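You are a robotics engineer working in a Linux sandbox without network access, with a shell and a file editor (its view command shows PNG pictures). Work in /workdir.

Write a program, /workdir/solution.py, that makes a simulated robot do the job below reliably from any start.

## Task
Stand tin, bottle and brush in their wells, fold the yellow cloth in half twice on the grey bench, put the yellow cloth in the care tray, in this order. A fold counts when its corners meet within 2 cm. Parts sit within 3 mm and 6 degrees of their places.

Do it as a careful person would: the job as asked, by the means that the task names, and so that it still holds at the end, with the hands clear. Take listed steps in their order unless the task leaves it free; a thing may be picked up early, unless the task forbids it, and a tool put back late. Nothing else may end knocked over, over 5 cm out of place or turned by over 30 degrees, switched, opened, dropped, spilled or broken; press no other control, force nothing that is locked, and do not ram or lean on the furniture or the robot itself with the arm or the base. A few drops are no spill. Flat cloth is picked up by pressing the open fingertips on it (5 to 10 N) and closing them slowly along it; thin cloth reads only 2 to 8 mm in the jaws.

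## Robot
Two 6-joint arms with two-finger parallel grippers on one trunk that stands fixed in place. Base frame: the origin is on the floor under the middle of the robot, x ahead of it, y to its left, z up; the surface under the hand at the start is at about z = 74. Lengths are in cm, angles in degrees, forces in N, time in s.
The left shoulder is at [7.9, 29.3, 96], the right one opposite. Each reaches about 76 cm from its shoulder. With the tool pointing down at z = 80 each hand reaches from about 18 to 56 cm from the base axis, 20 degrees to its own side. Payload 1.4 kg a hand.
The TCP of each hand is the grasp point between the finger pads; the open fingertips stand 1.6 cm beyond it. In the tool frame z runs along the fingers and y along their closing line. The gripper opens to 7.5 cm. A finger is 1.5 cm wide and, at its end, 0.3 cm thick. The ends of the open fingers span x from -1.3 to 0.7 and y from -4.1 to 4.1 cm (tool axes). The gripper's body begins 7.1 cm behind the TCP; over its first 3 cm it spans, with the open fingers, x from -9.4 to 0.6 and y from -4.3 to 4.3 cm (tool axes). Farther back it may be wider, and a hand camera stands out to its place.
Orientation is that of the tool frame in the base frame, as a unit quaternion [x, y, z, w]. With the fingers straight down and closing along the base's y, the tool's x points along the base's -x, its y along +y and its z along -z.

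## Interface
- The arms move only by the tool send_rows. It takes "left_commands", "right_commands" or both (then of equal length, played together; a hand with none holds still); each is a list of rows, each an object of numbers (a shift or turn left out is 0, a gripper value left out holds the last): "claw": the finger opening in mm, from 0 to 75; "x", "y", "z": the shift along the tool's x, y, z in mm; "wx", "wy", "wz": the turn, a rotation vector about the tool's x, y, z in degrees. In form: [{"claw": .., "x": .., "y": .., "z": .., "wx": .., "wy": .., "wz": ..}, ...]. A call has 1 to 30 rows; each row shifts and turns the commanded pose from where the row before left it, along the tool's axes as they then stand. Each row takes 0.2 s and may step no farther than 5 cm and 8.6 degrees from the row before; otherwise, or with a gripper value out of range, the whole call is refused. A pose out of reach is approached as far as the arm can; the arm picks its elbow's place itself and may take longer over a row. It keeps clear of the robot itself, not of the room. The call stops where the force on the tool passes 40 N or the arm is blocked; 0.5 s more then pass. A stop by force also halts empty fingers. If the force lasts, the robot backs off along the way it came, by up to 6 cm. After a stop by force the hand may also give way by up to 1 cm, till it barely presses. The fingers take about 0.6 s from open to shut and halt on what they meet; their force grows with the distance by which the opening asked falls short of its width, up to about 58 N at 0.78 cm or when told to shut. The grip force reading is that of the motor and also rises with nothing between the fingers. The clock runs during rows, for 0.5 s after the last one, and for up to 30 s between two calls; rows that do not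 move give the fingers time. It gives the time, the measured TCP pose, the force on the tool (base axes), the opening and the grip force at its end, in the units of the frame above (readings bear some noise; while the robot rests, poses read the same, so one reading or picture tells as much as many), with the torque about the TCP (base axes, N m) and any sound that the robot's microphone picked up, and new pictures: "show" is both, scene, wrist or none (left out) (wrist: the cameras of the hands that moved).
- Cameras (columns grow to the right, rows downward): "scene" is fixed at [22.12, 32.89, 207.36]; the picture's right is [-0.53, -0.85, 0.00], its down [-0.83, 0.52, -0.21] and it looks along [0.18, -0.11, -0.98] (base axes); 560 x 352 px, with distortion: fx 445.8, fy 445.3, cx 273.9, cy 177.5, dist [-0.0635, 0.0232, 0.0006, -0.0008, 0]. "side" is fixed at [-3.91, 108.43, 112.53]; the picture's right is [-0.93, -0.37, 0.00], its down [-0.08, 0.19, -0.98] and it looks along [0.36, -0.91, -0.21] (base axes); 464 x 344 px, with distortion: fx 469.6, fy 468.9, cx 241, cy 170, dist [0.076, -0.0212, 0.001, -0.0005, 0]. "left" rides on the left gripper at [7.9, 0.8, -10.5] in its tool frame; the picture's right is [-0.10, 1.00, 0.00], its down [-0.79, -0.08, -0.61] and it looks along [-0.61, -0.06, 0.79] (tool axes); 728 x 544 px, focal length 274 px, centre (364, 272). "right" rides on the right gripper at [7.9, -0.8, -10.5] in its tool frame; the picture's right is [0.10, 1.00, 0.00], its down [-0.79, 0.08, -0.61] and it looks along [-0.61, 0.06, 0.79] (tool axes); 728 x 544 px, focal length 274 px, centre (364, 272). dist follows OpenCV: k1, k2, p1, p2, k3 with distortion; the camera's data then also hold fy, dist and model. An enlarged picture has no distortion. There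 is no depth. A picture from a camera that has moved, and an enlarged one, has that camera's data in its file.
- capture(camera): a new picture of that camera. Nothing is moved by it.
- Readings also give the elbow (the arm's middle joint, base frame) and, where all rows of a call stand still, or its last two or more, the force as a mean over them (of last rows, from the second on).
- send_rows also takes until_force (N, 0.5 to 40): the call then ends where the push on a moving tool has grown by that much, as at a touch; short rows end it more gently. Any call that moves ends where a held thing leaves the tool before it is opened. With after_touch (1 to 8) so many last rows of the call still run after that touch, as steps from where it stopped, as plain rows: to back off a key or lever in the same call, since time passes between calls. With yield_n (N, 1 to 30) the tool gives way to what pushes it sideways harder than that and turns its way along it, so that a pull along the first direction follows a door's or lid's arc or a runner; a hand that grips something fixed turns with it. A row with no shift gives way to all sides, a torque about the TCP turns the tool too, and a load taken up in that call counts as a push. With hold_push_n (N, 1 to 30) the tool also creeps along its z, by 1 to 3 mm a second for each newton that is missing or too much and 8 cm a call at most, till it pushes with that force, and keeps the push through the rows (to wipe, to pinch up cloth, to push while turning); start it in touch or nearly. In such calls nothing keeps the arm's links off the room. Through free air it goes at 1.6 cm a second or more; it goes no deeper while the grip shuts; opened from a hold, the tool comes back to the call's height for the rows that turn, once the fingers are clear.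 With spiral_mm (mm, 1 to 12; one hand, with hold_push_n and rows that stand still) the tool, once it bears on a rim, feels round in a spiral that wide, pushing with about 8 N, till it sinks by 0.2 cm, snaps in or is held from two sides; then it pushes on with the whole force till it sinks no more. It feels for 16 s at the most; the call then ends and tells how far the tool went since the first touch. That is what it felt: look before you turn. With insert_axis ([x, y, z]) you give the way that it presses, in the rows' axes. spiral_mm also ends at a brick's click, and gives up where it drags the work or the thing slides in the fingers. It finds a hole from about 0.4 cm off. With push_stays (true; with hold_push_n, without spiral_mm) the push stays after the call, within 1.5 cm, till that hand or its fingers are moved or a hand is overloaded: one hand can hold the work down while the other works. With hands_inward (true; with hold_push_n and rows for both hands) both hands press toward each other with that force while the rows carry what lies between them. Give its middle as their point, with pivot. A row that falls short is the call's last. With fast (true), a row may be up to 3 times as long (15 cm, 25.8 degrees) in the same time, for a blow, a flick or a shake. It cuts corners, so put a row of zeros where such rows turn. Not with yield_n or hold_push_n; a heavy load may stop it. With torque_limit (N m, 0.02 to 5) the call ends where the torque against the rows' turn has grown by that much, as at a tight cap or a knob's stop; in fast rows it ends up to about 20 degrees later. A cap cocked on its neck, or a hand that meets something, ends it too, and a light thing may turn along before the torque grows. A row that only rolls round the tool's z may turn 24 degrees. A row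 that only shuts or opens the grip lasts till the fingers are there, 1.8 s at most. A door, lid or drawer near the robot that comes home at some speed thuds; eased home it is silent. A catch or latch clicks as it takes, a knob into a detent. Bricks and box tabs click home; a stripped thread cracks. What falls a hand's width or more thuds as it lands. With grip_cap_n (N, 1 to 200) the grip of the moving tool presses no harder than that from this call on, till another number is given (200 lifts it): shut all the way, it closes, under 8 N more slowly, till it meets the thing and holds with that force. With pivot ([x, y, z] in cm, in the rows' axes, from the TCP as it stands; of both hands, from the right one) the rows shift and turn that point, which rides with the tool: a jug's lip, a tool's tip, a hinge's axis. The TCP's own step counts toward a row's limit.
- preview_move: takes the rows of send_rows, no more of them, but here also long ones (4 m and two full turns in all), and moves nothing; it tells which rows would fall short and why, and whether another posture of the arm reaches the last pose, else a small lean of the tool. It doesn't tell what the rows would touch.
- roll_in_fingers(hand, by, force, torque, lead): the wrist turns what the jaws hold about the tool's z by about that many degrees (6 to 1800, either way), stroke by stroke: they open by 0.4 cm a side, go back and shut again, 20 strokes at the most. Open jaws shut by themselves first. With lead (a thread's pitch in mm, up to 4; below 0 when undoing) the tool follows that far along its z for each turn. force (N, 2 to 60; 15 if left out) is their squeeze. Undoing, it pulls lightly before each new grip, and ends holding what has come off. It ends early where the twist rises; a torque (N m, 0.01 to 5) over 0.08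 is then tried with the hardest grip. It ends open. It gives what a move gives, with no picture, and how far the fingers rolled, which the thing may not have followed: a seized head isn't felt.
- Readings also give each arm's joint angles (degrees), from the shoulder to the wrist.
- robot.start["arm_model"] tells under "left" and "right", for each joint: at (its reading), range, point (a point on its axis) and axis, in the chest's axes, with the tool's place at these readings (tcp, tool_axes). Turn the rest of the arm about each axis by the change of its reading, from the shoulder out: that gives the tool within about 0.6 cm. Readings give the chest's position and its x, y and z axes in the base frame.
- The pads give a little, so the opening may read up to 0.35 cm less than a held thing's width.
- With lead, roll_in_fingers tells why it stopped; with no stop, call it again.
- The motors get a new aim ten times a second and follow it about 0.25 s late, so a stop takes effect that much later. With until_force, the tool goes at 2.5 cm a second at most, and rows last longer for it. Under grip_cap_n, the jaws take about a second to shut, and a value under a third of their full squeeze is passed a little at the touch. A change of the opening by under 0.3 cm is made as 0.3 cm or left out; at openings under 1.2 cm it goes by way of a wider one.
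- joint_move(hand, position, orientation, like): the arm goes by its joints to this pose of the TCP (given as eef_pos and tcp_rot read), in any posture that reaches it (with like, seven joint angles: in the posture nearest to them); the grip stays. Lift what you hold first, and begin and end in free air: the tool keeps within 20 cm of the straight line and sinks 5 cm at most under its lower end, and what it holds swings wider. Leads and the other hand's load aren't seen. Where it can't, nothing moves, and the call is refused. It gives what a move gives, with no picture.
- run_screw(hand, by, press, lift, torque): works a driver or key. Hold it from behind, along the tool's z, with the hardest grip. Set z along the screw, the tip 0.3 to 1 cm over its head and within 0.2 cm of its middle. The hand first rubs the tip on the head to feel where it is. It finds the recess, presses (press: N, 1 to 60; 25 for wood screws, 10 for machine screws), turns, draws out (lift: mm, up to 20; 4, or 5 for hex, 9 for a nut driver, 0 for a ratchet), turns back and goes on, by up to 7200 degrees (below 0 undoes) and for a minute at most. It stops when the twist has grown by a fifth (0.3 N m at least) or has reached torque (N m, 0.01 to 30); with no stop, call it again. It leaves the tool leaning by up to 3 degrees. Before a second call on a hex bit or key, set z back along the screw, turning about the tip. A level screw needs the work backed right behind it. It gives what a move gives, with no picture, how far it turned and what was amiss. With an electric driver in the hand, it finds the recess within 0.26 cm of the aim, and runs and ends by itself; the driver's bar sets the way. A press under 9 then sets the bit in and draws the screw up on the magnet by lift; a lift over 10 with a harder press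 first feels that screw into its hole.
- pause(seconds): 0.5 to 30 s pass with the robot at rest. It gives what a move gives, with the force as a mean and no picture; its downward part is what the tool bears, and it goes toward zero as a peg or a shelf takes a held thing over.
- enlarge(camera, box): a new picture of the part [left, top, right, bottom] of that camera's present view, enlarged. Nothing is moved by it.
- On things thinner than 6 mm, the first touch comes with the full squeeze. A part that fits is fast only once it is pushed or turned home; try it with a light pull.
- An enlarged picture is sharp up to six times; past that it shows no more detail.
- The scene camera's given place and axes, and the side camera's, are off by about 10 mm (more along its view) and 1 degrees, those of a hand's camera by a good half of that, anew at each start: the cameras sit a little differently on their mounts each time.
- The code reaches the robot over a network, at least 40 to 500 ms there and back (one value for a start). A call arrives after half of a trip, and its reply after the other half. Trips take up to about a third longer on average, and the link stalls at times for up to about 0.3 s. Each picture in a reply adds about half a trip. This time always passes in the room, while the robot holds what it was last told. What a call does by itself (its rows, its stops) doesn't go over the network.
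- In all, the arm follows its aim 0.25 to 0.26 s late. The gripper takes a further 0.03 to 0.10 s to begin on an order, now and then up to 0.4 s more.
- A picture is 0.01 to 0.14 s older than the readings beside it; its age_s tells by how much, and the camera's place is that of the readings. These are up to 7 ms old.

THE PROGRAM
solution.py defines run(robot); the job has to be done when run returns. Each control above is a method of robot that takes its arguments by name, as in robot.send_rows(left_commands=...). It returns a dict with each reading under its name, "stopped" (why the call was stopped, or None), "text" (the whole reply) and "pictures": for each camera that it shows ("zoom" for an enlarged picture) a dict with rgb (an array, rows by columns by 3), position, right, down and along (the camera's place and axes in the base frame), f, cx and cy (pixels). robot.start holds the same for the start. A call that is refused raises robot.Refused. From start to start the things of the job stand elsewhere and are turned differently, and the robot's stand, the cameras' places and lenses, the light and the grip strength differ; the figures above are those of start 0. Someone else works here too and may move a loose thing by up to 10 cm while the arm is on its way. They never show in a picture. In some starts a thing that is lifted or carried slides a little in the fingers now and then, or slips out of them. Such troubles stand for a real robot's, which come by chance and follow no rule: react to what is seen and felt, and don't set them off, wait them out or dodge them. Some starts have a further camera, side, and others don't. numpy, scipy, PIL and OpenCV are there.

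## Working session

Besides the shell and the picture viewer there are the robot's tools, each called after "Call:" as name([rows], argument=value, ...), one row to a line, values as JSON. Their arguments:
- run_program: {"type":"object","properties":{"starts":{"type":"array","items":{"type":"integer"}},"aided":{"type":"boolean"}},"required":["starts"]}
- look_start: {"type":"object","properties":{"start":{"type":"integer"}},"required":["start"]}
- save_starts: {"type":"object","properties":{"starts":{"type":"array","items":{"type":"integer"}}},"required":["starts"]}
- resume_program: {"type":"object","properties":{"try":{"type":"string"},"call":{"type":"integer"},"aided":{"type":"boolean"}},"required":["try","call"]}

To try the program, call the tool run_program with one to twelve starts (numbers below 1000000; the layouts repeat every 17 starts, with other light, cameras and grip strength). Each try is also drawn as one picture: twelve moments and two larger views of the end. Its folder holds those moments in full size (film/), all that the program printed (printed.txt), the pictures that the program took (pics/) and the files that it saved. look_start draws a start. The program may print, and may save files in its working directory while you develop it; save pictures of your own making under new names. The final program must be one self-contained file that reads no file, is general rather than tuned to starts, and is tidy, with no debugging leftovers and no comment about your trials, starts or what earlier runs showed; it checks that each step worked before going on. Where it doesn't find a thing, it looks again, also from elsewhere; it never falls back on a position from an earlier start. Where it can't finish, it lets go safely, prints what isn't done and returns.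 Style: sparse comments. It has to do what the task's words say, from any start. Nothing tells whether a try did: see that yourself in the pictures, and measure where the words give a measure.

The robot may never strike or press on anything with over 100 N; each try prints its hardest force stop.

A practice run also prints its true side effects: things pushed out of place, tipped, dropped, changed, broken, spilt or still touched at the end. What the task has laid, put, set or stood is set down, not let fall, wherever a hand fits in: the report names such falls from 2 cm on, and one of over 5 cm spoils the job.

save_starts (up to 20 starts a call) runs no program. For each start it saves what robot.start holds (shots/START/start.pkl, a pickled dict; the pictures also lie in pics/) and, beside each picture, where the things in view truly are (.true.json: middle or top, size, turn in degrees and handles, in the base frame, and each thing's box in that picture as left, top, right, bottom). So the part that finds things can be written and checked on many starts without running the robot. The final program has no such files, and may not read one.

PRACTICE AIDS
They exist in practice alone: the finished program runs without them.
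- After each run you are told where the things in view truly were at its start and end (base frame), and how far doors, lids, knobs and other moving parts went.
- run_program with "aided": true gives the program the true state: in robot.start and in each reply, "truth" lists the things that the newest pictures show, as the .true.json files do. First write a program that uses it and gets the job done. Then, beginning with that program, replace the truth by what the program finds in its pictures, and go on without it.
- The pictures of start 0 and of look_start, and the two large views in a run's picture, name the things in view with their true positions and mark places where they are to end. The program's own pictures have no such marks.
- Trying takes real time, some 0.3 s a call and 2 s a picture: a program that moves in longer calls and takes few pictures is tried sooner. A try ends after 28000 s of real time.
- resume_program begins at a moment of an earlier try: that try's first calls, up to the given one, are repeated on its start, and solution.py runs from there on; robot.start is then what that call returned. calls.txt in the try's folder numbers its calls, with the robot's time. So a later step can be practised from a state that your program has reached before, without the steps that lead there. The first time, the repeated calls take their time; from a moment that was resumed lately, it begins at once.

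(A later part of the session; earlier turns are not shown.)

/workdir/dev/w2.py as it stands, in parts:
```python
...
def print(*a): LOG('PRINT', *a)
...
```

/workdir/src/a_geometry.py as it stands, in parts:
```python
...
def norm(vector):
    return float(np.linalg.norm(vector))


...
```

Call:
run_program(starts=[120,121,122,123,124,125,126,127,128,129,130,131])

```text
start 120: the program ran to its end; ended at 540 s after 355 calls; force stops 0; side effects: none; picture: runs/077_start120/film.png
truly, at the start (base frame, cm): green wax tin middle [38.7, -9.0, 75.2], turned -86.0 degrees; wooden polishing brush middle [40.3, -30.0, 75.4], turned 2.0 degrees; leather cream bottle middle [38.3, -39.3, 77.4], turned -66.0 degrees; yellow cloth middle [53.2, 15.3, 74.1], its own corners [[37.3, 30.7, 74.1], [37.8, 0.5, 74.1], [68.2, 0.4, 74.1], [67.6, 30.7, 74.1]], 100% lying open; grey bench top [73.7, -9.7, 74.0], turned -90.0 degrees; care tray top [57.5, -17.0, 74.6], turned -90.0 degrees; wooden care tray middle [57.5, -24.2, 75.2], turned -90.0 degrees
truly, at the end (base frame, cm): green wax tin middle [63.1, -34.8, 75.8], turned -126.0 degrees; wooden polishing brush middle [53.5, -31.6, 76.0], turned -90.0 degrees; leather cream bottle middle [53.4, -38.2, 78.0], turned -57.0 degrees; yellow cloth middle [56.5, -16.7, 75.0], its own corners [[48.0, -9.9, 74.8], [49.2, -9.4, 75.5], [49.3, -11.0, 75.6], [48.8, -9.9, 74.7]], 27% lying open; grey bench top [73.7, -9.7, 74.0], turned -90.0 degrees; care tray top [57.5, -17.0, 74.6], turned -90.0 degrees; glue brush middle [14.2, 70.6, 76.3], turned -170.0 degrees; white charger middle [27.7, 81.8, 86.6], turned -90.0 degrees; crusted glue pot middle [-8.1, 79.6, 81.3], turned 180.0 degrees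; wooden care tray middle [57.5, -24.2, 75.2], turned -90.0 degrees; glue-caked board middle [-8.3, 79.6, 77.0], turned -179.0 degrees
All steps are done.

start 121: the program ran to its end; ended at 477 s after 347 calls; force stops 0; side effects: none; picture: runs/077_start121/film.png
truly, at the start (base frame, cm): green wax tin middle [35.9, -5.9, 75.2], turned -87.0 degrees; wooden polishing brush middle [34.9, -18.1, 75.4], turned 150.0 degrees; leather cream bottle middle [33.8, -34.1, 77.4], turned -108.0 degrees; yellow cloth middle [53.1, 21.5, 74.1], its own corners [[38.0, 37.8, 74.1], [36.9, 7.5, 74.1], [67.3, 5.8, 74.1], [68.4, 36.1, 74.1]], 100% lying open; grey bench top [68.7, -4.7, 74.0], turned -90.0 degrees; care tray top [52.5, -12.0, 74.6], turned -90.0 degrees; wooden care tray middle [52.5, -19.2, 75.2], turned -90.0 degrees
truly, at the end (base frame, cm): green wax tin middle [58.1, -29.7, 75.8], turned -128.0 degrees; wooden polishing brush middle [48.4, -26.6, 76.0], turned 90.0 degrees; leather cream bottle middle [48.4, -33.2, 78.0], turned -109.0 degrees; yellow cloth middle [52.0, -11.8, 75.1], its own corners [[43.8, -5.3, 74.9], [44.5, -4.7, 75.7], [44.7, -6.1, 75.6], [44.0, -5.7, 74.7]], 26% lying open; grey bench top [68.7, -4.7, 74.0], turned -90.0 degrees; care tray top [52.5, -12.0, 74.6], turned -90.0 degrees; glue brush middle [9.2, 75.6, 76.3], turned -170.0 degrees; white charger middle [22.7, 86.8, 86.6], turned -90.0 degrees; wooden care tray middle [52.5, -19.2, 75.2], turned -90.0 degrees
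All steps are done.

start 122: the program ran to its end; ended at 494 s after 356 calls; force stops 0; side effects: none; picture: runs/077_start122/film.png
truly, at the start (base frame, cm): green wax tin middle [37.1, -15.5, 75.2], turned -101.0 degrees; wooden polishing brush middle [39.1, -28.6, 75.4], turned -126.0 degrees; leather cream bottle middle [42.6, -36.1, 77.4], turned -73.0 degrees; yellow cloth middle [54.0, 18.8, 74.1], its own corners [[37.0, 33.1, 74.1], [39.7, 2.9, 74.1], [70.0, 5.0, 74.1], [67.3, 35.2, 74.1]], 100% lying open; grey bench top [73.7, -9.7, 74.0], turned -90.0 degrees; care tray top [57.5, -17.0, 74.6], turned -90.0 degrees; wooden care tray middle [57.5, -24.2, 75.2], turned -90.0 degrees
truly, at the end (base frame, cm): green wax tin middle [63.1, -34.8, 75.8], turned -131.0 degrees; wooden polishing brush middle [53.4, -31.5, 76.0], turned -90.0 degrees; leather cream bottle middle [53.5, -38.2, 78.0], turned -73.0 degrees; yellow cloth middle [56.9, -18.2, 75.1], its own corners [[49.4, -12.2, 74.9], [48.3, -12.5, 75.1], [48.2, -12.7, 75.3], [48.8, -12.3, 74.7]], 27% lying open; grey bench top [73.7, -9.7, 74.0], turned -90.0 degrees; care tray top [57.5, -17.0, 74.6], turned -90.0 degrees; glue brush middle [14.2, 70.6, 76.3], turned -170.0 degrees; white charger middle [27.7, 81.8, 86.6], turned -90.0 degrees; crusted glue pot middle [-8.1, 79.6, 81.3], turned 180.0 degrees; glue-caked board middle [-8.3, 79.6, 77.0], turned -179.0 degrees; wooden care tray middle [57.5, -24.2, 75.2], turned -90.0 degrees
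All steps are done.

start 123: the program ran to its end; ended at 572 s after 377 calls; force stops 0; side effects: none; picture: runs/077_start123/film.png
truly, at the start (base frame, cm): green wax tin middle [39.8, -11.7, 75.2], turned -80.0 degrees; wooden polishing brush middle [40.3, -25.4, 75.4], turned -136.0 degrees; leather cream bottle middle [42.4, -36.7, 77.4], turned -73.0 degrees; yellow cloth middle [53.2, 19.4, 74.1], its own corners [[37.5, 35.1, 74.1], [37.6, 4.8, 74.1], [67.9, 4.3, 74.1], [67.9, 34.5, 74.1]], 100% lying open; grey bench top [73.7, -9.7, 74.0], turned -90.0 degrees; care tray top [57.5, -17.0, 74.6], turned -90.0 degrees
truly, at the end (base frame, cm): green wax tin middle [63.0, -34.7, 75.8], turned -119.0 degrees; wooden polishing brush middle [53.3, -31.5, 76.0], turned -90.0 degrees; leather cream bottle middle [53.4, -38.2, 78.0], turned -76.0 degrees; yellow cloth middle [57.1, -17.6, 75.1], its own corners [[49.8, -10.1, 74.7], [49.5, -10.6, 75.8], [50.1, -11.8, 75.7], [49.4, -10.6, 74.7]], 26% lying open; grey bench top [73.7, -9.7, 74.0], turned -90.0 degrees; care tray top [57.4, -17.0, 74.6], turned -90.0 degrees; glue brush middle [14.2, 70.6, 76.3], turned -170.0 degrees; white charger middle [27.7, 81.8, 86.6], turned -90.0 degrees; wooden care tray middle [57.4, -24.2, 75.2], turned -90.0 degrees; crusted glue pot middle [-8.1, 79.6, 81.3], turned 180.0 degrees; glue-caked board middle [-8.3, 79.6, 77.0], turned -179.0 degrees
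All steps are done.

start 124: the program ran to its end; ended at 520 s after 355 calls; force stops 0; side effects: none; picture: runs/077_start124/film.png
truly, at the start (base frame, cm): green wax tin middle [39.3, -16.3, 75.2], turned -105.0 degrees; wooden polishing brush middle [40.0, -29.9, 75.4], turned 47.0 degrees; leather cream bottle middle [40.9, -39.4, 77.4], turned -84.0 degrees; yellow cloth middle [54.2, 11.4, 74.1], its own corners [[38.5, 27.0, 74.1], [38.6, -3.2, 74.1], [69.0, -3.7, 74.1], [68.9, 26.6, 74.1]], 100% lying open; grey bench top [73.7, -9.7, 74.0], turned -90.0 degrees; care tray top [57.5, -17.0, 74.6], turned -90.0 degrees
truly, at the end (base frame, cm): green wax tin middle [63.1, -34.7, 75.8], turned -136.0 degrees; wooden polishing brush middle [53.5, -31.6, 76.0], turned 90.0 degrees; leather cream bottle middle [53.6, -38.2, 78.0], turned -85.0 degrees; yellow cloth middle [56.2, -17.7, 75.1], its own corners [[47.7, -11.7, 75.9], [48.9, -10.8, 75.6], [49.1, -11.6, 75.6], [48.2, -11.8, 74.7]], 27% lying open; grey bench top [73.7, -9.7, 74.0], turned -90.0 degrees; care tray top [57.5, -17.0, 74.6], turned -90.0 degrees; white charger middle [27.7, 81.8, 86.6], turned -90.0 degrees; crusted glue pot middle [-8.1, 79.6, 81.3], turned 180.0 degrees; wooden care tray middle [57.5, -24.2, 75.2], turned -90.0 degrees; glue-caked board middle [-8.3, 79.6, 77.0], turned -179.0 degrees
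All steps are done.

start 125: the program ran to its end; ended at 593 s after 366 calls; force stops 0; side effects: none; picture: runs/077_start125/film.png
truly, at the start (base frame, cm): green wax tin middle [35.3, -5.2, 75.2], turned -113.0 degrees; wooden polishing brush middle [34.1, -18.5, 75.4], turned -114.0 degrees; leather cream bottle middle [36.0, -28.0, 77.4], turned -86.0 degrees; yellow cloth middle [53.0, 25.0, 74.1], its own corners [[33.6, 35.8, 74.1], [42.0, 6.7, 74.1], [71.3, 14.5, 74.1], [63.0, 43.6, 74.1]], 100% lying open; grey bench top [68.8, 0.3, 74.0], turned -90.0 degrees; care tray top [52.5, -7.0, 74.6], turned -90.0 degrees; wooden care tray middle [52.5, -14.2, 75.2], turned -90.0 degrees
truly, at the end (base frame, cm): green wax tin middle [58.1, -24.7, 75.8], turned -144.0 degrees; wooden polishing brush middle [48.4, -21.6, 76.0], turned -90.0 degrees; leather cream bottle middle [48.5, -28.3, 78.0], turned -87.0 degrees; yellow cloth middle [52.7, -6.7, 75.2], its own corners [[44.3, -0.8, 74.8], [44.7, -1.1, 75.8], [45.5, -1.7, 75.7], [43.8, -1.0, 74.7]], 26% lying open; grey bench top [68.8, 0.3, 74.0], turned -90.0 degrees; care tray top [52.5, -7.0, 74.6], turned -90.0 degrees; glue brush middle [9.2, 80.6, 76.3], turned -170.0 degrees; white charger middle [22.7, 91.8, 86.6], turned -90.0 degrees
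All steps are done.

start 126: the program ran to its end; ended at 553 s after 415 calls; force stops 0; side effects: none; picture: runs/077_start126/film.png
truly, at the start (base frame, cm): green wax tin middle [39.6, -16.5, 75.2], turned -90.0 degrees; wooden polishing brush middle [39.1, -28.1, 75.4], turned 129.0 degrees; leather cream bottle middle [39.2, -36.9, 77.4], turned -101.0 degrees; yellow cloth middle [55.9, 14.1, 74.1], its own corners [[36.8, 25.4, 74.1], [44.4, -3.9, 74.1], [74.0, 3.2, 74.1], [66.4, 32.5, 74.1]], 100% lying open; grey bench top [73.7, -9.7, 74.0], turned -90.0 degrees; care tray top [57.5, -17.0, 74.6], turned -90.0 degrees; wooden care tray middle [57.5, -24.2, 75.2], turned -90.0 degrees
truly, at the end (base frame, cm): green wax tin middle [63.1, -34.7, 75.8], turned -119.0 degrees; wooden polishing brush middle [53.4, -31.5, 76.0], turned 90.0 degrees; leather cream bottle middle [53.5, -38.2, 78.0], turned -100.0 degrees; yellow cloth middle [57.4, -17.2, 75.2], its own corners [[49.8, -11.5, 74.9], [51.2, -9.1, 75.2], [51.5, -9.2, 75.4], [49.0, -11.3, 74.7]], 27% lying open; grey bench top [73.7, -9.7, 74.0], turned -90.0 degrees; care tray top [57.5, -17.0, 74.6], turned -90.0 degrees; glue brush middle [14.2, 70.6, 76.3], turned -170.0 degrees; white charger middle [27.7, 81.8, 86.6], turned -90.0 degrees; glue-caked board middle [-8.3, 79.6, 77.0], turned -179.0 degrees; wooden care tray middle [57.5, -24.2, 75.2], turned -90.0 degrees
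All steps are done.

start 127: the program ran to its end; ended at 512 s after 350 calls; force stops 0; side effects: none; picture: runs/077_start127/film.png
truly, at the start (base frame, cm): green wax tin middle [38.9, -13.2, 75.2], turned -73.0 degrees; wooden polishing brush middle [37.7, -28.7, 75.4], turned -7.0 degrees; leather cream bottle middle [41.9, -38.1, 77.4], turned -104.0 degrees; yellow cloth middle [50.4, 15.3, 74.1], its own corners [[33.3, 29.5, 74.1], [36.2, -0.6, 74.1], [66.5, 1.6, 74.1], [63.7, 31.7, 74.1]], 100% lying open; grey bench top [73.7, -9.7, 74.0], turned -90.0 degrees; care tray top [57.5, -17.0, 74.6], turned -90.0 degrees; wooden care tray middle [57.5, -24.2, 75.2], turned -90.0 degrees
truly, at the end (base frame, cm): green wax tin middle [63.2, -34.8, 75.8], turned -104.0 degrees; wooden polishing brush middle [53.3, -31.6, 76.0], turned -91.0 degrees; leather cream bottle middle [53.4, -38.2, 78.0], turned -105.0 degrees; yellow cloth middle [57.2, -17.6, 75.2], its own corners [[49.6, -10.8, 74.8], [56.5, -12.7, 75.0], [49.4, -11.4, 75.0], [50.0, -11.4, 74.7]], 26% lying open; grey bench top [73.7, -9.7, 74.0], turned -90.0 degrees; care tray top [57.5, -17.0, 74.6], turned -90.0 degrees; glue brush middle [14.2, 70.6, 76.3], turned -170.0 degrees; white charger middle [27.7, 81.8, 86.6], turned -90.0 degrees; crusted glue pot middle [-8.1, 79.6, 81.3], turned 180.0 degrees; glue-caked board middle [-8.3, 79.6, 77.0], turned -179.0 degrees; wooden care tray middle [57.5, -24.2, 75.2], turned -90.0 degrees
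All steps are done.

start 128: the program ran to its end; ended at 497 s after 338 calls; force stops 0; side effects: none; picture: runs/077_start128/film.png
truly, at the start (base frame, cm): green wax tin middle [27.8, -16.7, 75.2], turned -108.0 degrees; wooden polishing brush middle [30.3, -30.4, 75.4], turned 147.0 degrees; leather cream bottle middle [28.3, -40.7, 77.4], turned -88.0 degrees; yellow cloth middle [46.8, 11.5, 74.1], its own corners [[34.3, 29.8, 74.1], [28.7, 0.1, 74.1], [58.5, -6.1, 74.1], [64.0, 23.6, 74.1]], 100% lying open; grey bench top [63.7, -14.7, 74.0], turned -90.0 degrees; care tray top [47.5, -22.0, 74.6], turned -90.0 degrees; wooden care tray middle [47.5, -29.2, 75.2], turned -90.0 degrees
truly, at the end (base frame, cm): green wax tin middle [53.1, -39.8, 75.8], turned -147.0 degrees; wooden polishing brush middle [43.4, -36.7, 76.0], turned 90.0 degrees; leather cream bottle middle [43.4, -43.2, 78.0], turned -79.0 degrees; yellow cloth middle [48.3, -21.5, 75.3], its own corners [[43.7, -12.6, 74.8], [44.5, -11.9, 75.8], [44.4, -12.6, 75.7], [43.5, -12.8, 74.7]], 26% lying open; grey bench top [63.7, -14.7, 74.0], turned -90.0 degrees; care tray top [47.5, -22.0, 74.6], turned -90.0 degrees; glue brush middle [4.2, 65.6, 76.3], turned -170.0 degrees; white charger middle [17.7, 76.8, 86.6], turned -90.0 degrees; wooden care tray middle [47.5, -29.2, 75.2], turned -90.0 degrees; crusted glue pot middle [-18.1, 74.6, 81.3], turned 180.0 degrees; glue-caked board middle [-18.3, 74.6, 77.0], turned -179.0 degrees
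All steps are done.

start 129: the program ran to its end; ended at 607 s after 369 calls; force stops 0; side effects: none; picture: runs/077_start129/film.png
truly, at the start (base frame, cm): green wax tin middle [32.2, -11.1, 75.2], turned -94.0 degrees; wooden polishing brush middle [33.9, -24.1, 75.4], turned 65.0 degrees; leather cream bottle middle [33.9, -32.2, 77.4], turned -118.0 degrees; yellow cloth middle [47.7, 21.5, 74.1], its own corners [[38.1, 41.4, 74.1], [28.2, 12.8, 74.1], [56.7, 2.4, 74.1], [66.6, 31.0, 74.1]], 100% lying open; grey bench top [68.7, -4.7, 74.0], turned -90.0 degrees; care tray top [52.5, -12.0, 74.6], turned -90.0 degrees; wooden care tray middle [52.5, -19.2, 75.2], turned -90.0 degrees
truly, at the end (base frame, cm): green wax tin middle [58.2, -29.6, 75.8], turned -133.0 degrees; wooden polishing brush middle [48.3, -26.6, 76.0], turned 90.0 degrees; leather cream bottle middle [48.4, -33.2, 78.0], turned -118.0 degrees; yellow cloth middle [52.9, -12.2, 75.2], its own corners [[46.7, -4.2, 74.9], [47.3, -3.3, 75.7], [47.4, -4.2, 75.7], [46.7, -4.6, 74.7]], 27% lying open; grey bench top [68.7, -4.7, 74.0], turned -90.0 degrees; care tray top [52.5, -12.0, 74.6], turned -90.0 degrees; wooden care tray middle [52.5, -19.2, 75.2], turned -90.0 degrees
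All steps are done.

start 130: the program ran to its end; ended at 570 s after 351 calls; force stops 0; side effects: none; picture: runs/077_start130/film.png
truly, at the start (base frame, cm): green wax tin middle [40.8, -14.8, 75.2], turned -110.0 degrees; wooden polishing brush middle [39.9, -28.7, 75.4], turned -38.0 degrees; leather cream bottle middle [39.5, -38.2, 77.4], turned -64.0 degrees; yellow cloth middle [56.2, 13.7, 74.1], its own corners [[39.7, 28.5, 74.1], [41.4, -1.7, 74.1], [71.8, -0.5, 74.1], [70.0, 29.7, 74.1]], 100% lying open; grey bench top [73.7, -9.7, 74.0], turned -90.0 degrees; care tray top [57.5, -17.0, 74.6], turned -90.0 degrees; wooden care tray middle [57.5, -24.2, 75.2], turned -90.0 degrees
truly, at the end (base frame, cm): green wax tin middle [63.1, -34.8, 75.8], turned -140.0 degrees; wooden polishing brush middle [53.3, -31.7, 76.0], turned -91.0 degrees; leather cream bottle middle [53.5, -38.2, 78.0], turned -65.0 degrees; yellow cloth middle [57.6, -17.9, 75.2], its own corners [[49.4, -12.8, 74.9], [49.9, -11.1, 75.3], [49.4, -11.5, 75.5], [49.3, -12.6, 74.7]], 26% lying open; grey bench top [73.7, -9.7, 74.0], turned -90.0 degrees; care tray top [57.5, -17.0, 74.6], turned -90.0 degrees; glue brush middle [14.2, 70.6, 76.3], turned -170.0 degrees; white charger middle [27.7, 81.8, 86.6], turned -90.0 degrees; crusted glue pot middle [-8.1, 79.6, 81.3], turned 180.0 degrees; glue-caked board middle [-8.3, 79.6, 77.0], turned -179.0 degrees; wooden care tray middle [57.5, -24.2, 75.2], turned -90.0 degrees
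All steps are done.

start 131: the program ran to its end; ended at 523 s after 381 calls; force stops 0; side effects: none; picture: runs/077_start131/film.png
truly, at the start (base frame, cm): green wax tin middle [28.6, -11.1, 75.2], turned -91.0 degrees; wooden polishing brush middle [27.0, -20.4, 75.4], turned -164.0 degrees; leather cream bottle middle [27.4, -34.0, 77.4], turned -68.0 degrees; yellow cloth middle [40.5, 13.2, 74.1], its own corners [[24.7, 28.8, 74.1], [25.0, -1.5, 74.1], [55.3, -1.8, 74.1], [55.1, 28.5, 74.1]], 100% lying open; grey bench top [63.7, -9.7, 74.0], turned -90.0 degrees; care tray top [47.5, -17.0, 74.6], turned -90.0 degrees; wooden care tray middle [47.5, -24.2, 75.2], turned -90.0 degrees
truly, at the end (base frame, cm): green wax tin middle [53.2, -34.6, 75.8], turned -142.0 degrees; wooden polishing brush middle [43.4, -31.6, 76.0], turned 90.0 degrees; leather cream bottle middle [43.4, -38.2, 78.0], turned -70.0 degrees; yellow cloth middle [47.2, -17.2, 75.2], its own corners [[41.1, -8.9, 74.8], [42.3, -8.2, 75.6], [41.7, -9.4, 75.5], [41.4, -8.9, 74.7]], 27% lying open; grey bench top [63.7, -9.7, 74.0], turned -90.0 degrees; care tray top [47.5, -17.0, 74.6], turned -90.0 degrees; white charger middle [17.7, 81.8, 86.6], turned -90.0 degrees; wooden care tray middle [47.5, -24.2, 75.2], turned -90.0 degrees; crusted glue pot middle [-18.1, 79.6, 81.3], turned 180.0 degrees
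All steps are done.
```

```bash
cd /workdir; cat > dev/cd.py <<'E'
import numpy as np, itertools, sys
D={120:[[48.0,-9.9,74.8],[49.2,-9.4,75.5],[49.3,-11.0,75.6],[48.8,-9.9,74.7]],
121:[[43.8,-5.3,74.9],[44.5,-4.7,75.7],[44.7,-6.1,75.6],[44.0,-5.7,74.7]],
122:[[49.4,-12.2,74.9],[48.3,-12.5,75.1],[48.2,-12.7,75.3],[48.8,-12.3,74.7]],
123:[[49.8,-10.1,74.7],[49.5,-10.6,75.8],[50.1,-11.8,75.7],[49.4,-10.6,74.7]],
124:[[47.7,-11.7,75.9],[48.9,-10.8,75.6],[49.1,-11.6,75.6],[48.2,-11.8,74.7]],
125:[[44.3,-0.8,74.8],[44.7,-1.1,75.8],[45.5,-1.7,75.7],[43.8,-1.0,74.7]],
126:[[49.8,-11.5,74.9],[51.2,-9.1,75.2],[51.5,-9.2,75.4],[49.0,-11.3,74.7]],
127:[[49.6,-10.8,74.8],[56.5,-12.7,75.0],[49.4,-11.4,75.0],[50.0,-11.4,74.7]],
128:[[43.7,-12.6,74.8],[44.5,-11.9,75.8],[44.4,-12.6,75.7],[43.5,-12.8,74.7]],
129:[[46.7,-4.2,74.9],[47.3,-3.3,75.7],[47.4,-4.2,75.7],[46.7,-4.6,74.7]],
130:[[49.4,-12.8,74.9],[49.9,-11.1,75.3],[49.4,-11.5,75.5],[49.3,-12.6,74.7]],
131:[[41.1,-8.9,74.8],[42.3,-8.2,75.6],[41.7,-9.4,75.5],[41.4,-8.9,74.7]]}
for k,c in D.items():
    c=np.array(c)
    d={(i,j):np.linalg.norm(c[i]-c[j]) for i,j in itertools.combinations(range(4),2)}
    top=(c[1]+c[2])/2-(c[0]+c[3])/2
    print(k,'max %.2f'%max(d.values()),'fold1: 0-3 %.2f 1-2 %.2f'%(d[0,3],d[1,2]),'fold2: 0-1 %.2f 3-2 %.2f'%(d[0,1],d[2,3]),'top-bot along %.2f left %.2f'%(top[1],-top[0]))
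E
python3 dev/cd.py; ls runs/077_start127 runs/077_start127/pics | head -100; cat dev/tile.py; cat dev/crop.py
```

```text
120 max 1.88 fold1: 0-3 0.81 1-2 1.61 fold2: 0-1 1.48 3-2 1.51 top-bot along -0.30 left -0.85
121 max 1.50 fold1: 0-3 0.49 1-2 1.42 fold2: 0-1 1.22 3-2 1.21 top-bot along 0.10 left -0.70
122 max 1.36 fold1: 0-3 0.64 1-2 0.30 fold2: 0-1 1.16 3-2 0.94 top-bot along -0.35 left 0.85
123 max 1.99 fold1: 0-3 0.64 1-2 1.35 fold2: 0-1 1.24 3-2 1.71 top-bot along -0.85 left -0.20
124 max 1.53 fold1: 0-3 1.30 1-2 0.82 fold2: 0-1 1.53 3-2 1.29 top-bot along 0.55 left -1.05
125 max 2.09 fold1: 0-3 0.55 1-2 1.00 fold2: 0-1 1.12 3-2 2.09 top-bot along -0.50 left -1.05
126 max 3.34 fold1: 0-3 0.85 1-2 0.37 fold2: 0-1 2.79 3-2 3.34 top-bot along 2.25 left -1.95
127 max 7.22 fold1: 0-3 0.73 1-2 7.22 fold2: 0-1 7.16 3-2 0.67 top-bot along -0.95 left -3.15
128 max 1.74 fold1: 0-3 0.30 1-2 0.71 fold2: 0-1 1.46 3-2 1.36 top-bot along 0.45 left -0.85
129 max 1.75 fold1: 0-3 0.45 1-2 0.91 fold2: 0-1 1.35 3-2 1.28 top-bot along 0.65 left -0.65
130 max 1.82 fold1: 0-3 0.30 1-2 0.67 fold2: 0-1 1.82 3-2 1.36 top-bot along 1.40 left -0.30
131 max 1.60 fold1: 0-3 0.32 1-2 1.35 fold2: 0-1 1.60 3-2 0.99 top-bot along 0.10 left -0.75
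runs/077_start127:
calls.txt
film
film.png
pics
printed.txt
solution.py

runs/077_start127/pics:
000_left.json
000_left.png
000_right.json
000_right.png
000_scene.json
000_scene.png
000_side.json
000_side.png
001_scene.json
001_scene.png
007_left.json
007_left.png
010_left.json
010_left.png
014_left.json
014_left.png
017_left.json
017_left.png
021_left.json
021_left.png
024_left.json
024_left.png
028_left.json
028_left.png
031_left.json
031_left.png
037_right.json
037_right.png
041_right.json
041_right.png
044_right.json
044_right.png
048_right.json
048_right.png
051_right.json
051_right.png
055_right.json
055_right.png
058_right.json
058_right.png
067_right.json
067_right.png
072_right.json
072_right.png
074_right.json
074_right.png
078_right.json
078_right.png
086_right.json
086_right.png
093_right.json
093_right.png
100_right.json
100_right.png
107_right.json
107_right.png
110_right.json
110_right.png
115_right.json
115_right.png
118_right.json
118_right.png
126_right.json
126_right.png
128_right.json
128_right.png
130_right.json
130_right.png
134_right.json
134_right.png
141_right.json
141_right.png
148_right.json
148_right.png
153_right.json
153_right.png
156_right.json
156_right.png
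159_right.json
159_right.png
169_right.json
169_right.png
174_right.json
174_right.png
176_right.json
176_right.png
181_right.json
181_right.png
186_right.json
186_right.png
189_right.json
import sys,glob,cv2,numpy as np
# tile.py cols width files...
c,W=int(sys.argv[1]),int(sys.argv[2]); ims=[]
for g in sys.argv[3:]:
    im=cv2.imread(g); H=int(W*im.shape[0]/im.shape[1]) if not ims else ims[0].shape[0]
    im=cv2.resize(im,(W,H),interpolation=cv2.INTER_AREA); cv2.putText(im,g.split('/')[1].split('start')[-1]+':'+g.split('/')[-1][:-4],(3,14),0,0.5,(255,0,255),1); ims.append(im)
ims+=[ims[0]*0]*(-len(ims)%c)
cv2.imwrite('t.png',np.vstack([np.hstack(ims[i:i+c]) for i in range(0,len(ims),c)]))
import sys,cv2,numpy as np
# crop.py cols size files... : crops around the largest yellow patch
c,W=int(sys.argv[1]),int(sys.argv[2]); ims=[]
for g in sys.argv[3:]:
    im=cv2.imread(g); b,gr,r=[im[...,i].astype(int) for i in range(3)]
    m=((r>1.6*b)&(gr>1.6*b)&(gr>0.75*r)&(r>50)).astype(np.uint8)
    n,l,st,ce=cv2.connectedComponentsWithStats(m); k=1+st[1:,4].argmax(); x,y,w,h=st[k,:4]
    s=max(w,h)//2+15; p=cv2.copyMakeBorder(im,400,400,400,400,0); cx,cy=x+w//2+400,y+h//2+400
    im=cv2.resize(p[cy-s:cy+s,cx-s:cx+s],(W,W),interpolation=cv2.INTER_CUBIC); im=np.clip(im*1.3,0,255).astype(np.uint8)
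    cv2.putText(im,g.split('/')[1].split('start')[-1]+':'+g.split('/')[-1][:-4],(3,14),0,0.5,(255,0,255),1); ims.append(im)
ims+=[ims[0]*0]*(-len(ims)%c)
cv2.imwrite('t.png',np.vstack([np.hstack(ims[i:i+c]) for i in range(0,len(ims),c)]))
```

```bash
cd /workdir; ls runs/077_start127/pics/*.png | tail -22 | tr '\n' ' '; echo; python3 dev/tile.py 4 480 $(ls runs/077_start127/pics/*.png | tail -16); cp t.png t1.png; python3 dev/tile.py 4 480 $(ls runs/077_start126/pics/*.png | tail -16); cp t.png t2.png
```

```text
runs/077_start127/pics/186_right.png runs/077_start127/pics/189_right.png runs/077_start127/pics/192_right.png runs/077_start127/pics/200_left.png runs/077_start127/pics/202_left.png runs/077_start127/pics/205_zoom.png runs/077_start127/pics/212_left.png runs/077_start127/pics/213_right.png runs/077_start127/pics/233_left.png runs/077_start127/pics/234_right.png runs/077_start127/pics/236_left.png runs/077_start127/pics/237_right.png runs/077_start127/pics/249_left.png runs/077_start127/pics/287_left.png runs/077_start127/pics/291_left.png runs/077_start127/pics/307_left.png runs/077_start127/pics/309_left.png runs/077_start127/pics/329_left.png runs/077_start127/pics/355_zoom.png runs/077_start127/pics/359_right.png runs/077_start127/pics/365_right.png runs/077_start127/pics/393_right.png 
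```

View /workdir/t1.png

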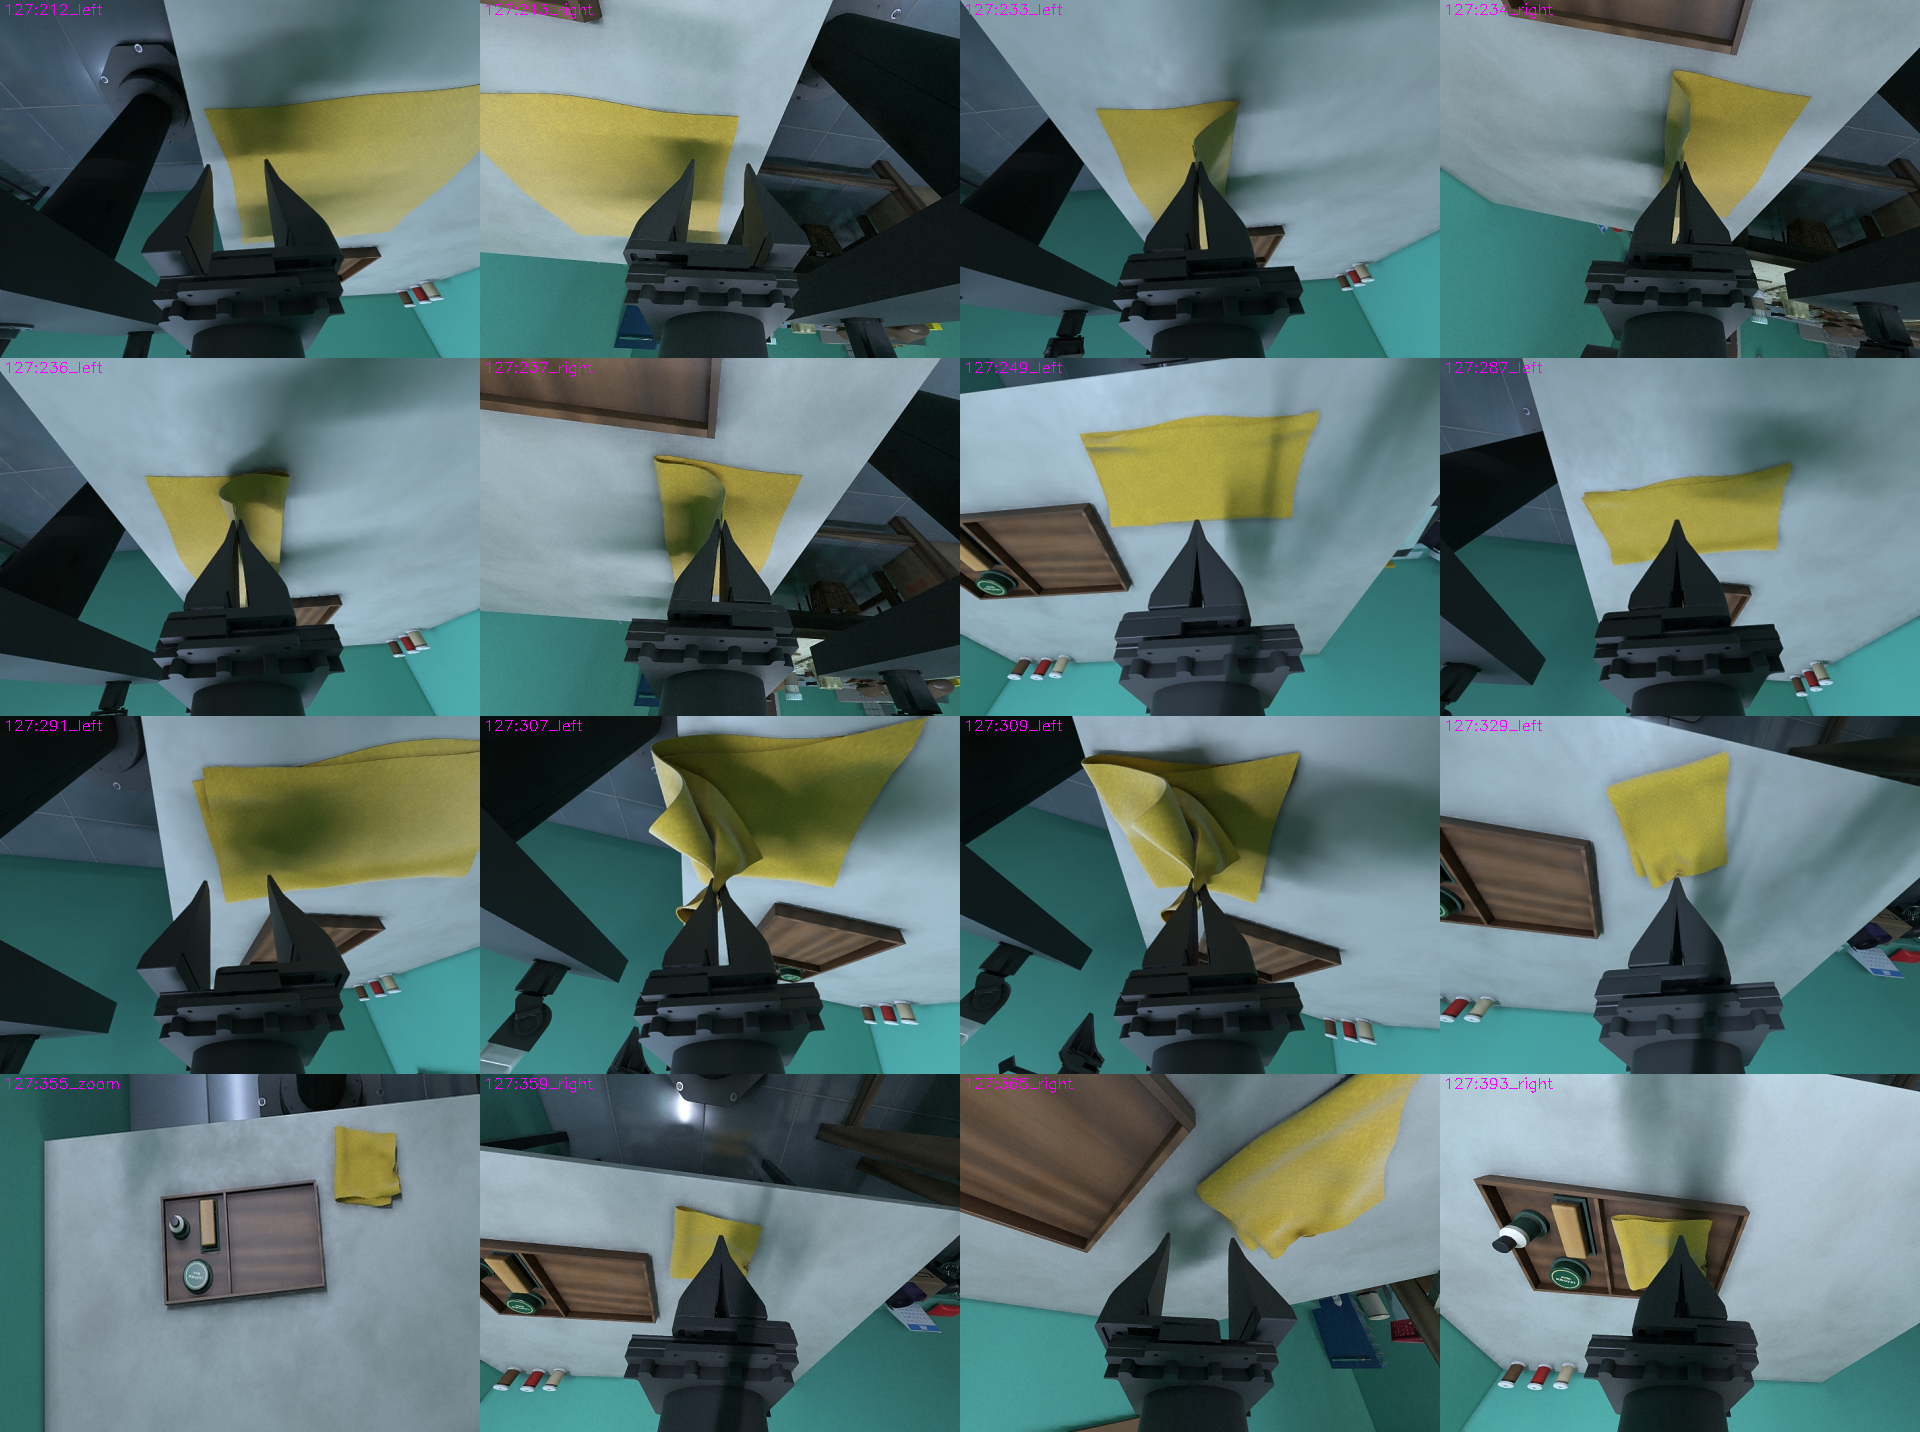

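View /workdir/t2.png

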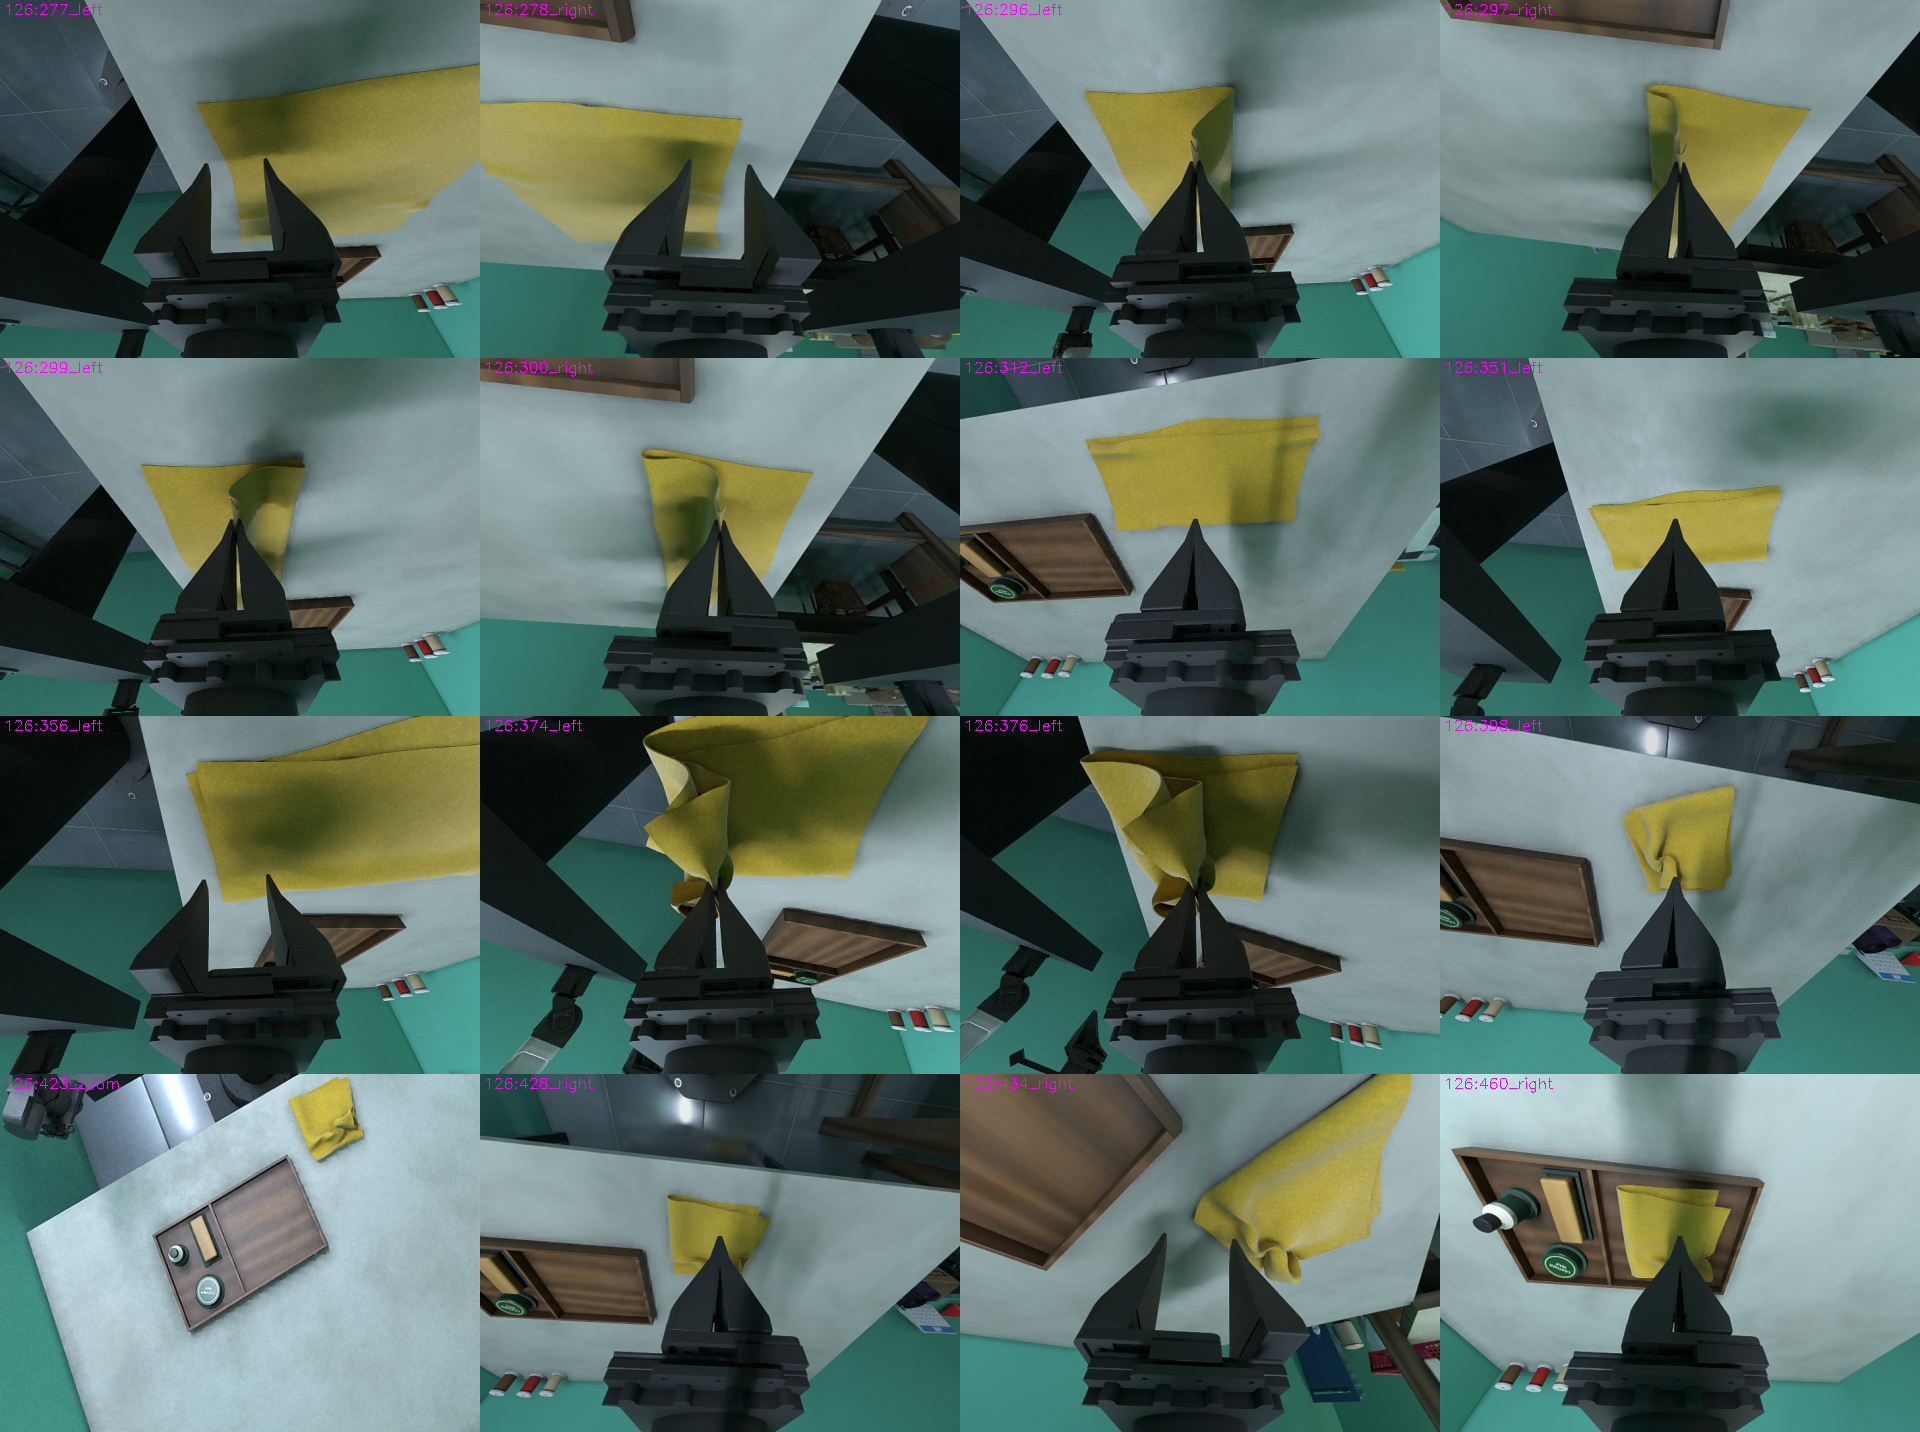

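```bash
cd /workdir; A=""; B=""; C=""; for s in 120 121 122 123 124 125 126 127 128 129 130 131; do L=($(ls runs/077_start$s/pics/*_left.png | tail -4)); A="$A ${L[0]}"; B="$B ${L[2]}"; C="$C ${L[3]}"; done
python3 - $A <<'E'
import sys,cv2,numpy as np
def tile(fs,box,name,c=4,W=480):
    ims=[]
    for g in fs:
        im=cv2.imread(g)[box[1]:box[3],box[0]:box[2]]; im=cv2.resize(im,(W,int(W*im.shape[0]/im.shape[1])),interpolation=cv2.INTER_CUBIC); im=np.clip(im*1.25,0,255).astype(np.uint8)
        cv2.putText(im,g.split('/')[1].split('start')[-1]+':'+g.split('/')[-1][:-4],(3,14),0,0.5,(255,0,255),1); ims.append(im)
    ims+=[ims[0]*0]*(-len(ims)%c)
    cv2.imwrite(name,np.vstack([np.hstack(ims[i:i+c]) for i in range(0,len(ims),c)]))
import glob
L=[sorted(glob.glob('runs/077_start%d/pics/*_left.png'%s))[-4:] for s in range(120,132)]
tile([l[0] for l in L],(220,0,728,340),'t1.png')
tile([l[2] for l in L],(140,0,580,350),'t2.png')
E
python3 dev/crop.py 4 400 $C; cp t.png t3.png
```

```text
(no output)
```

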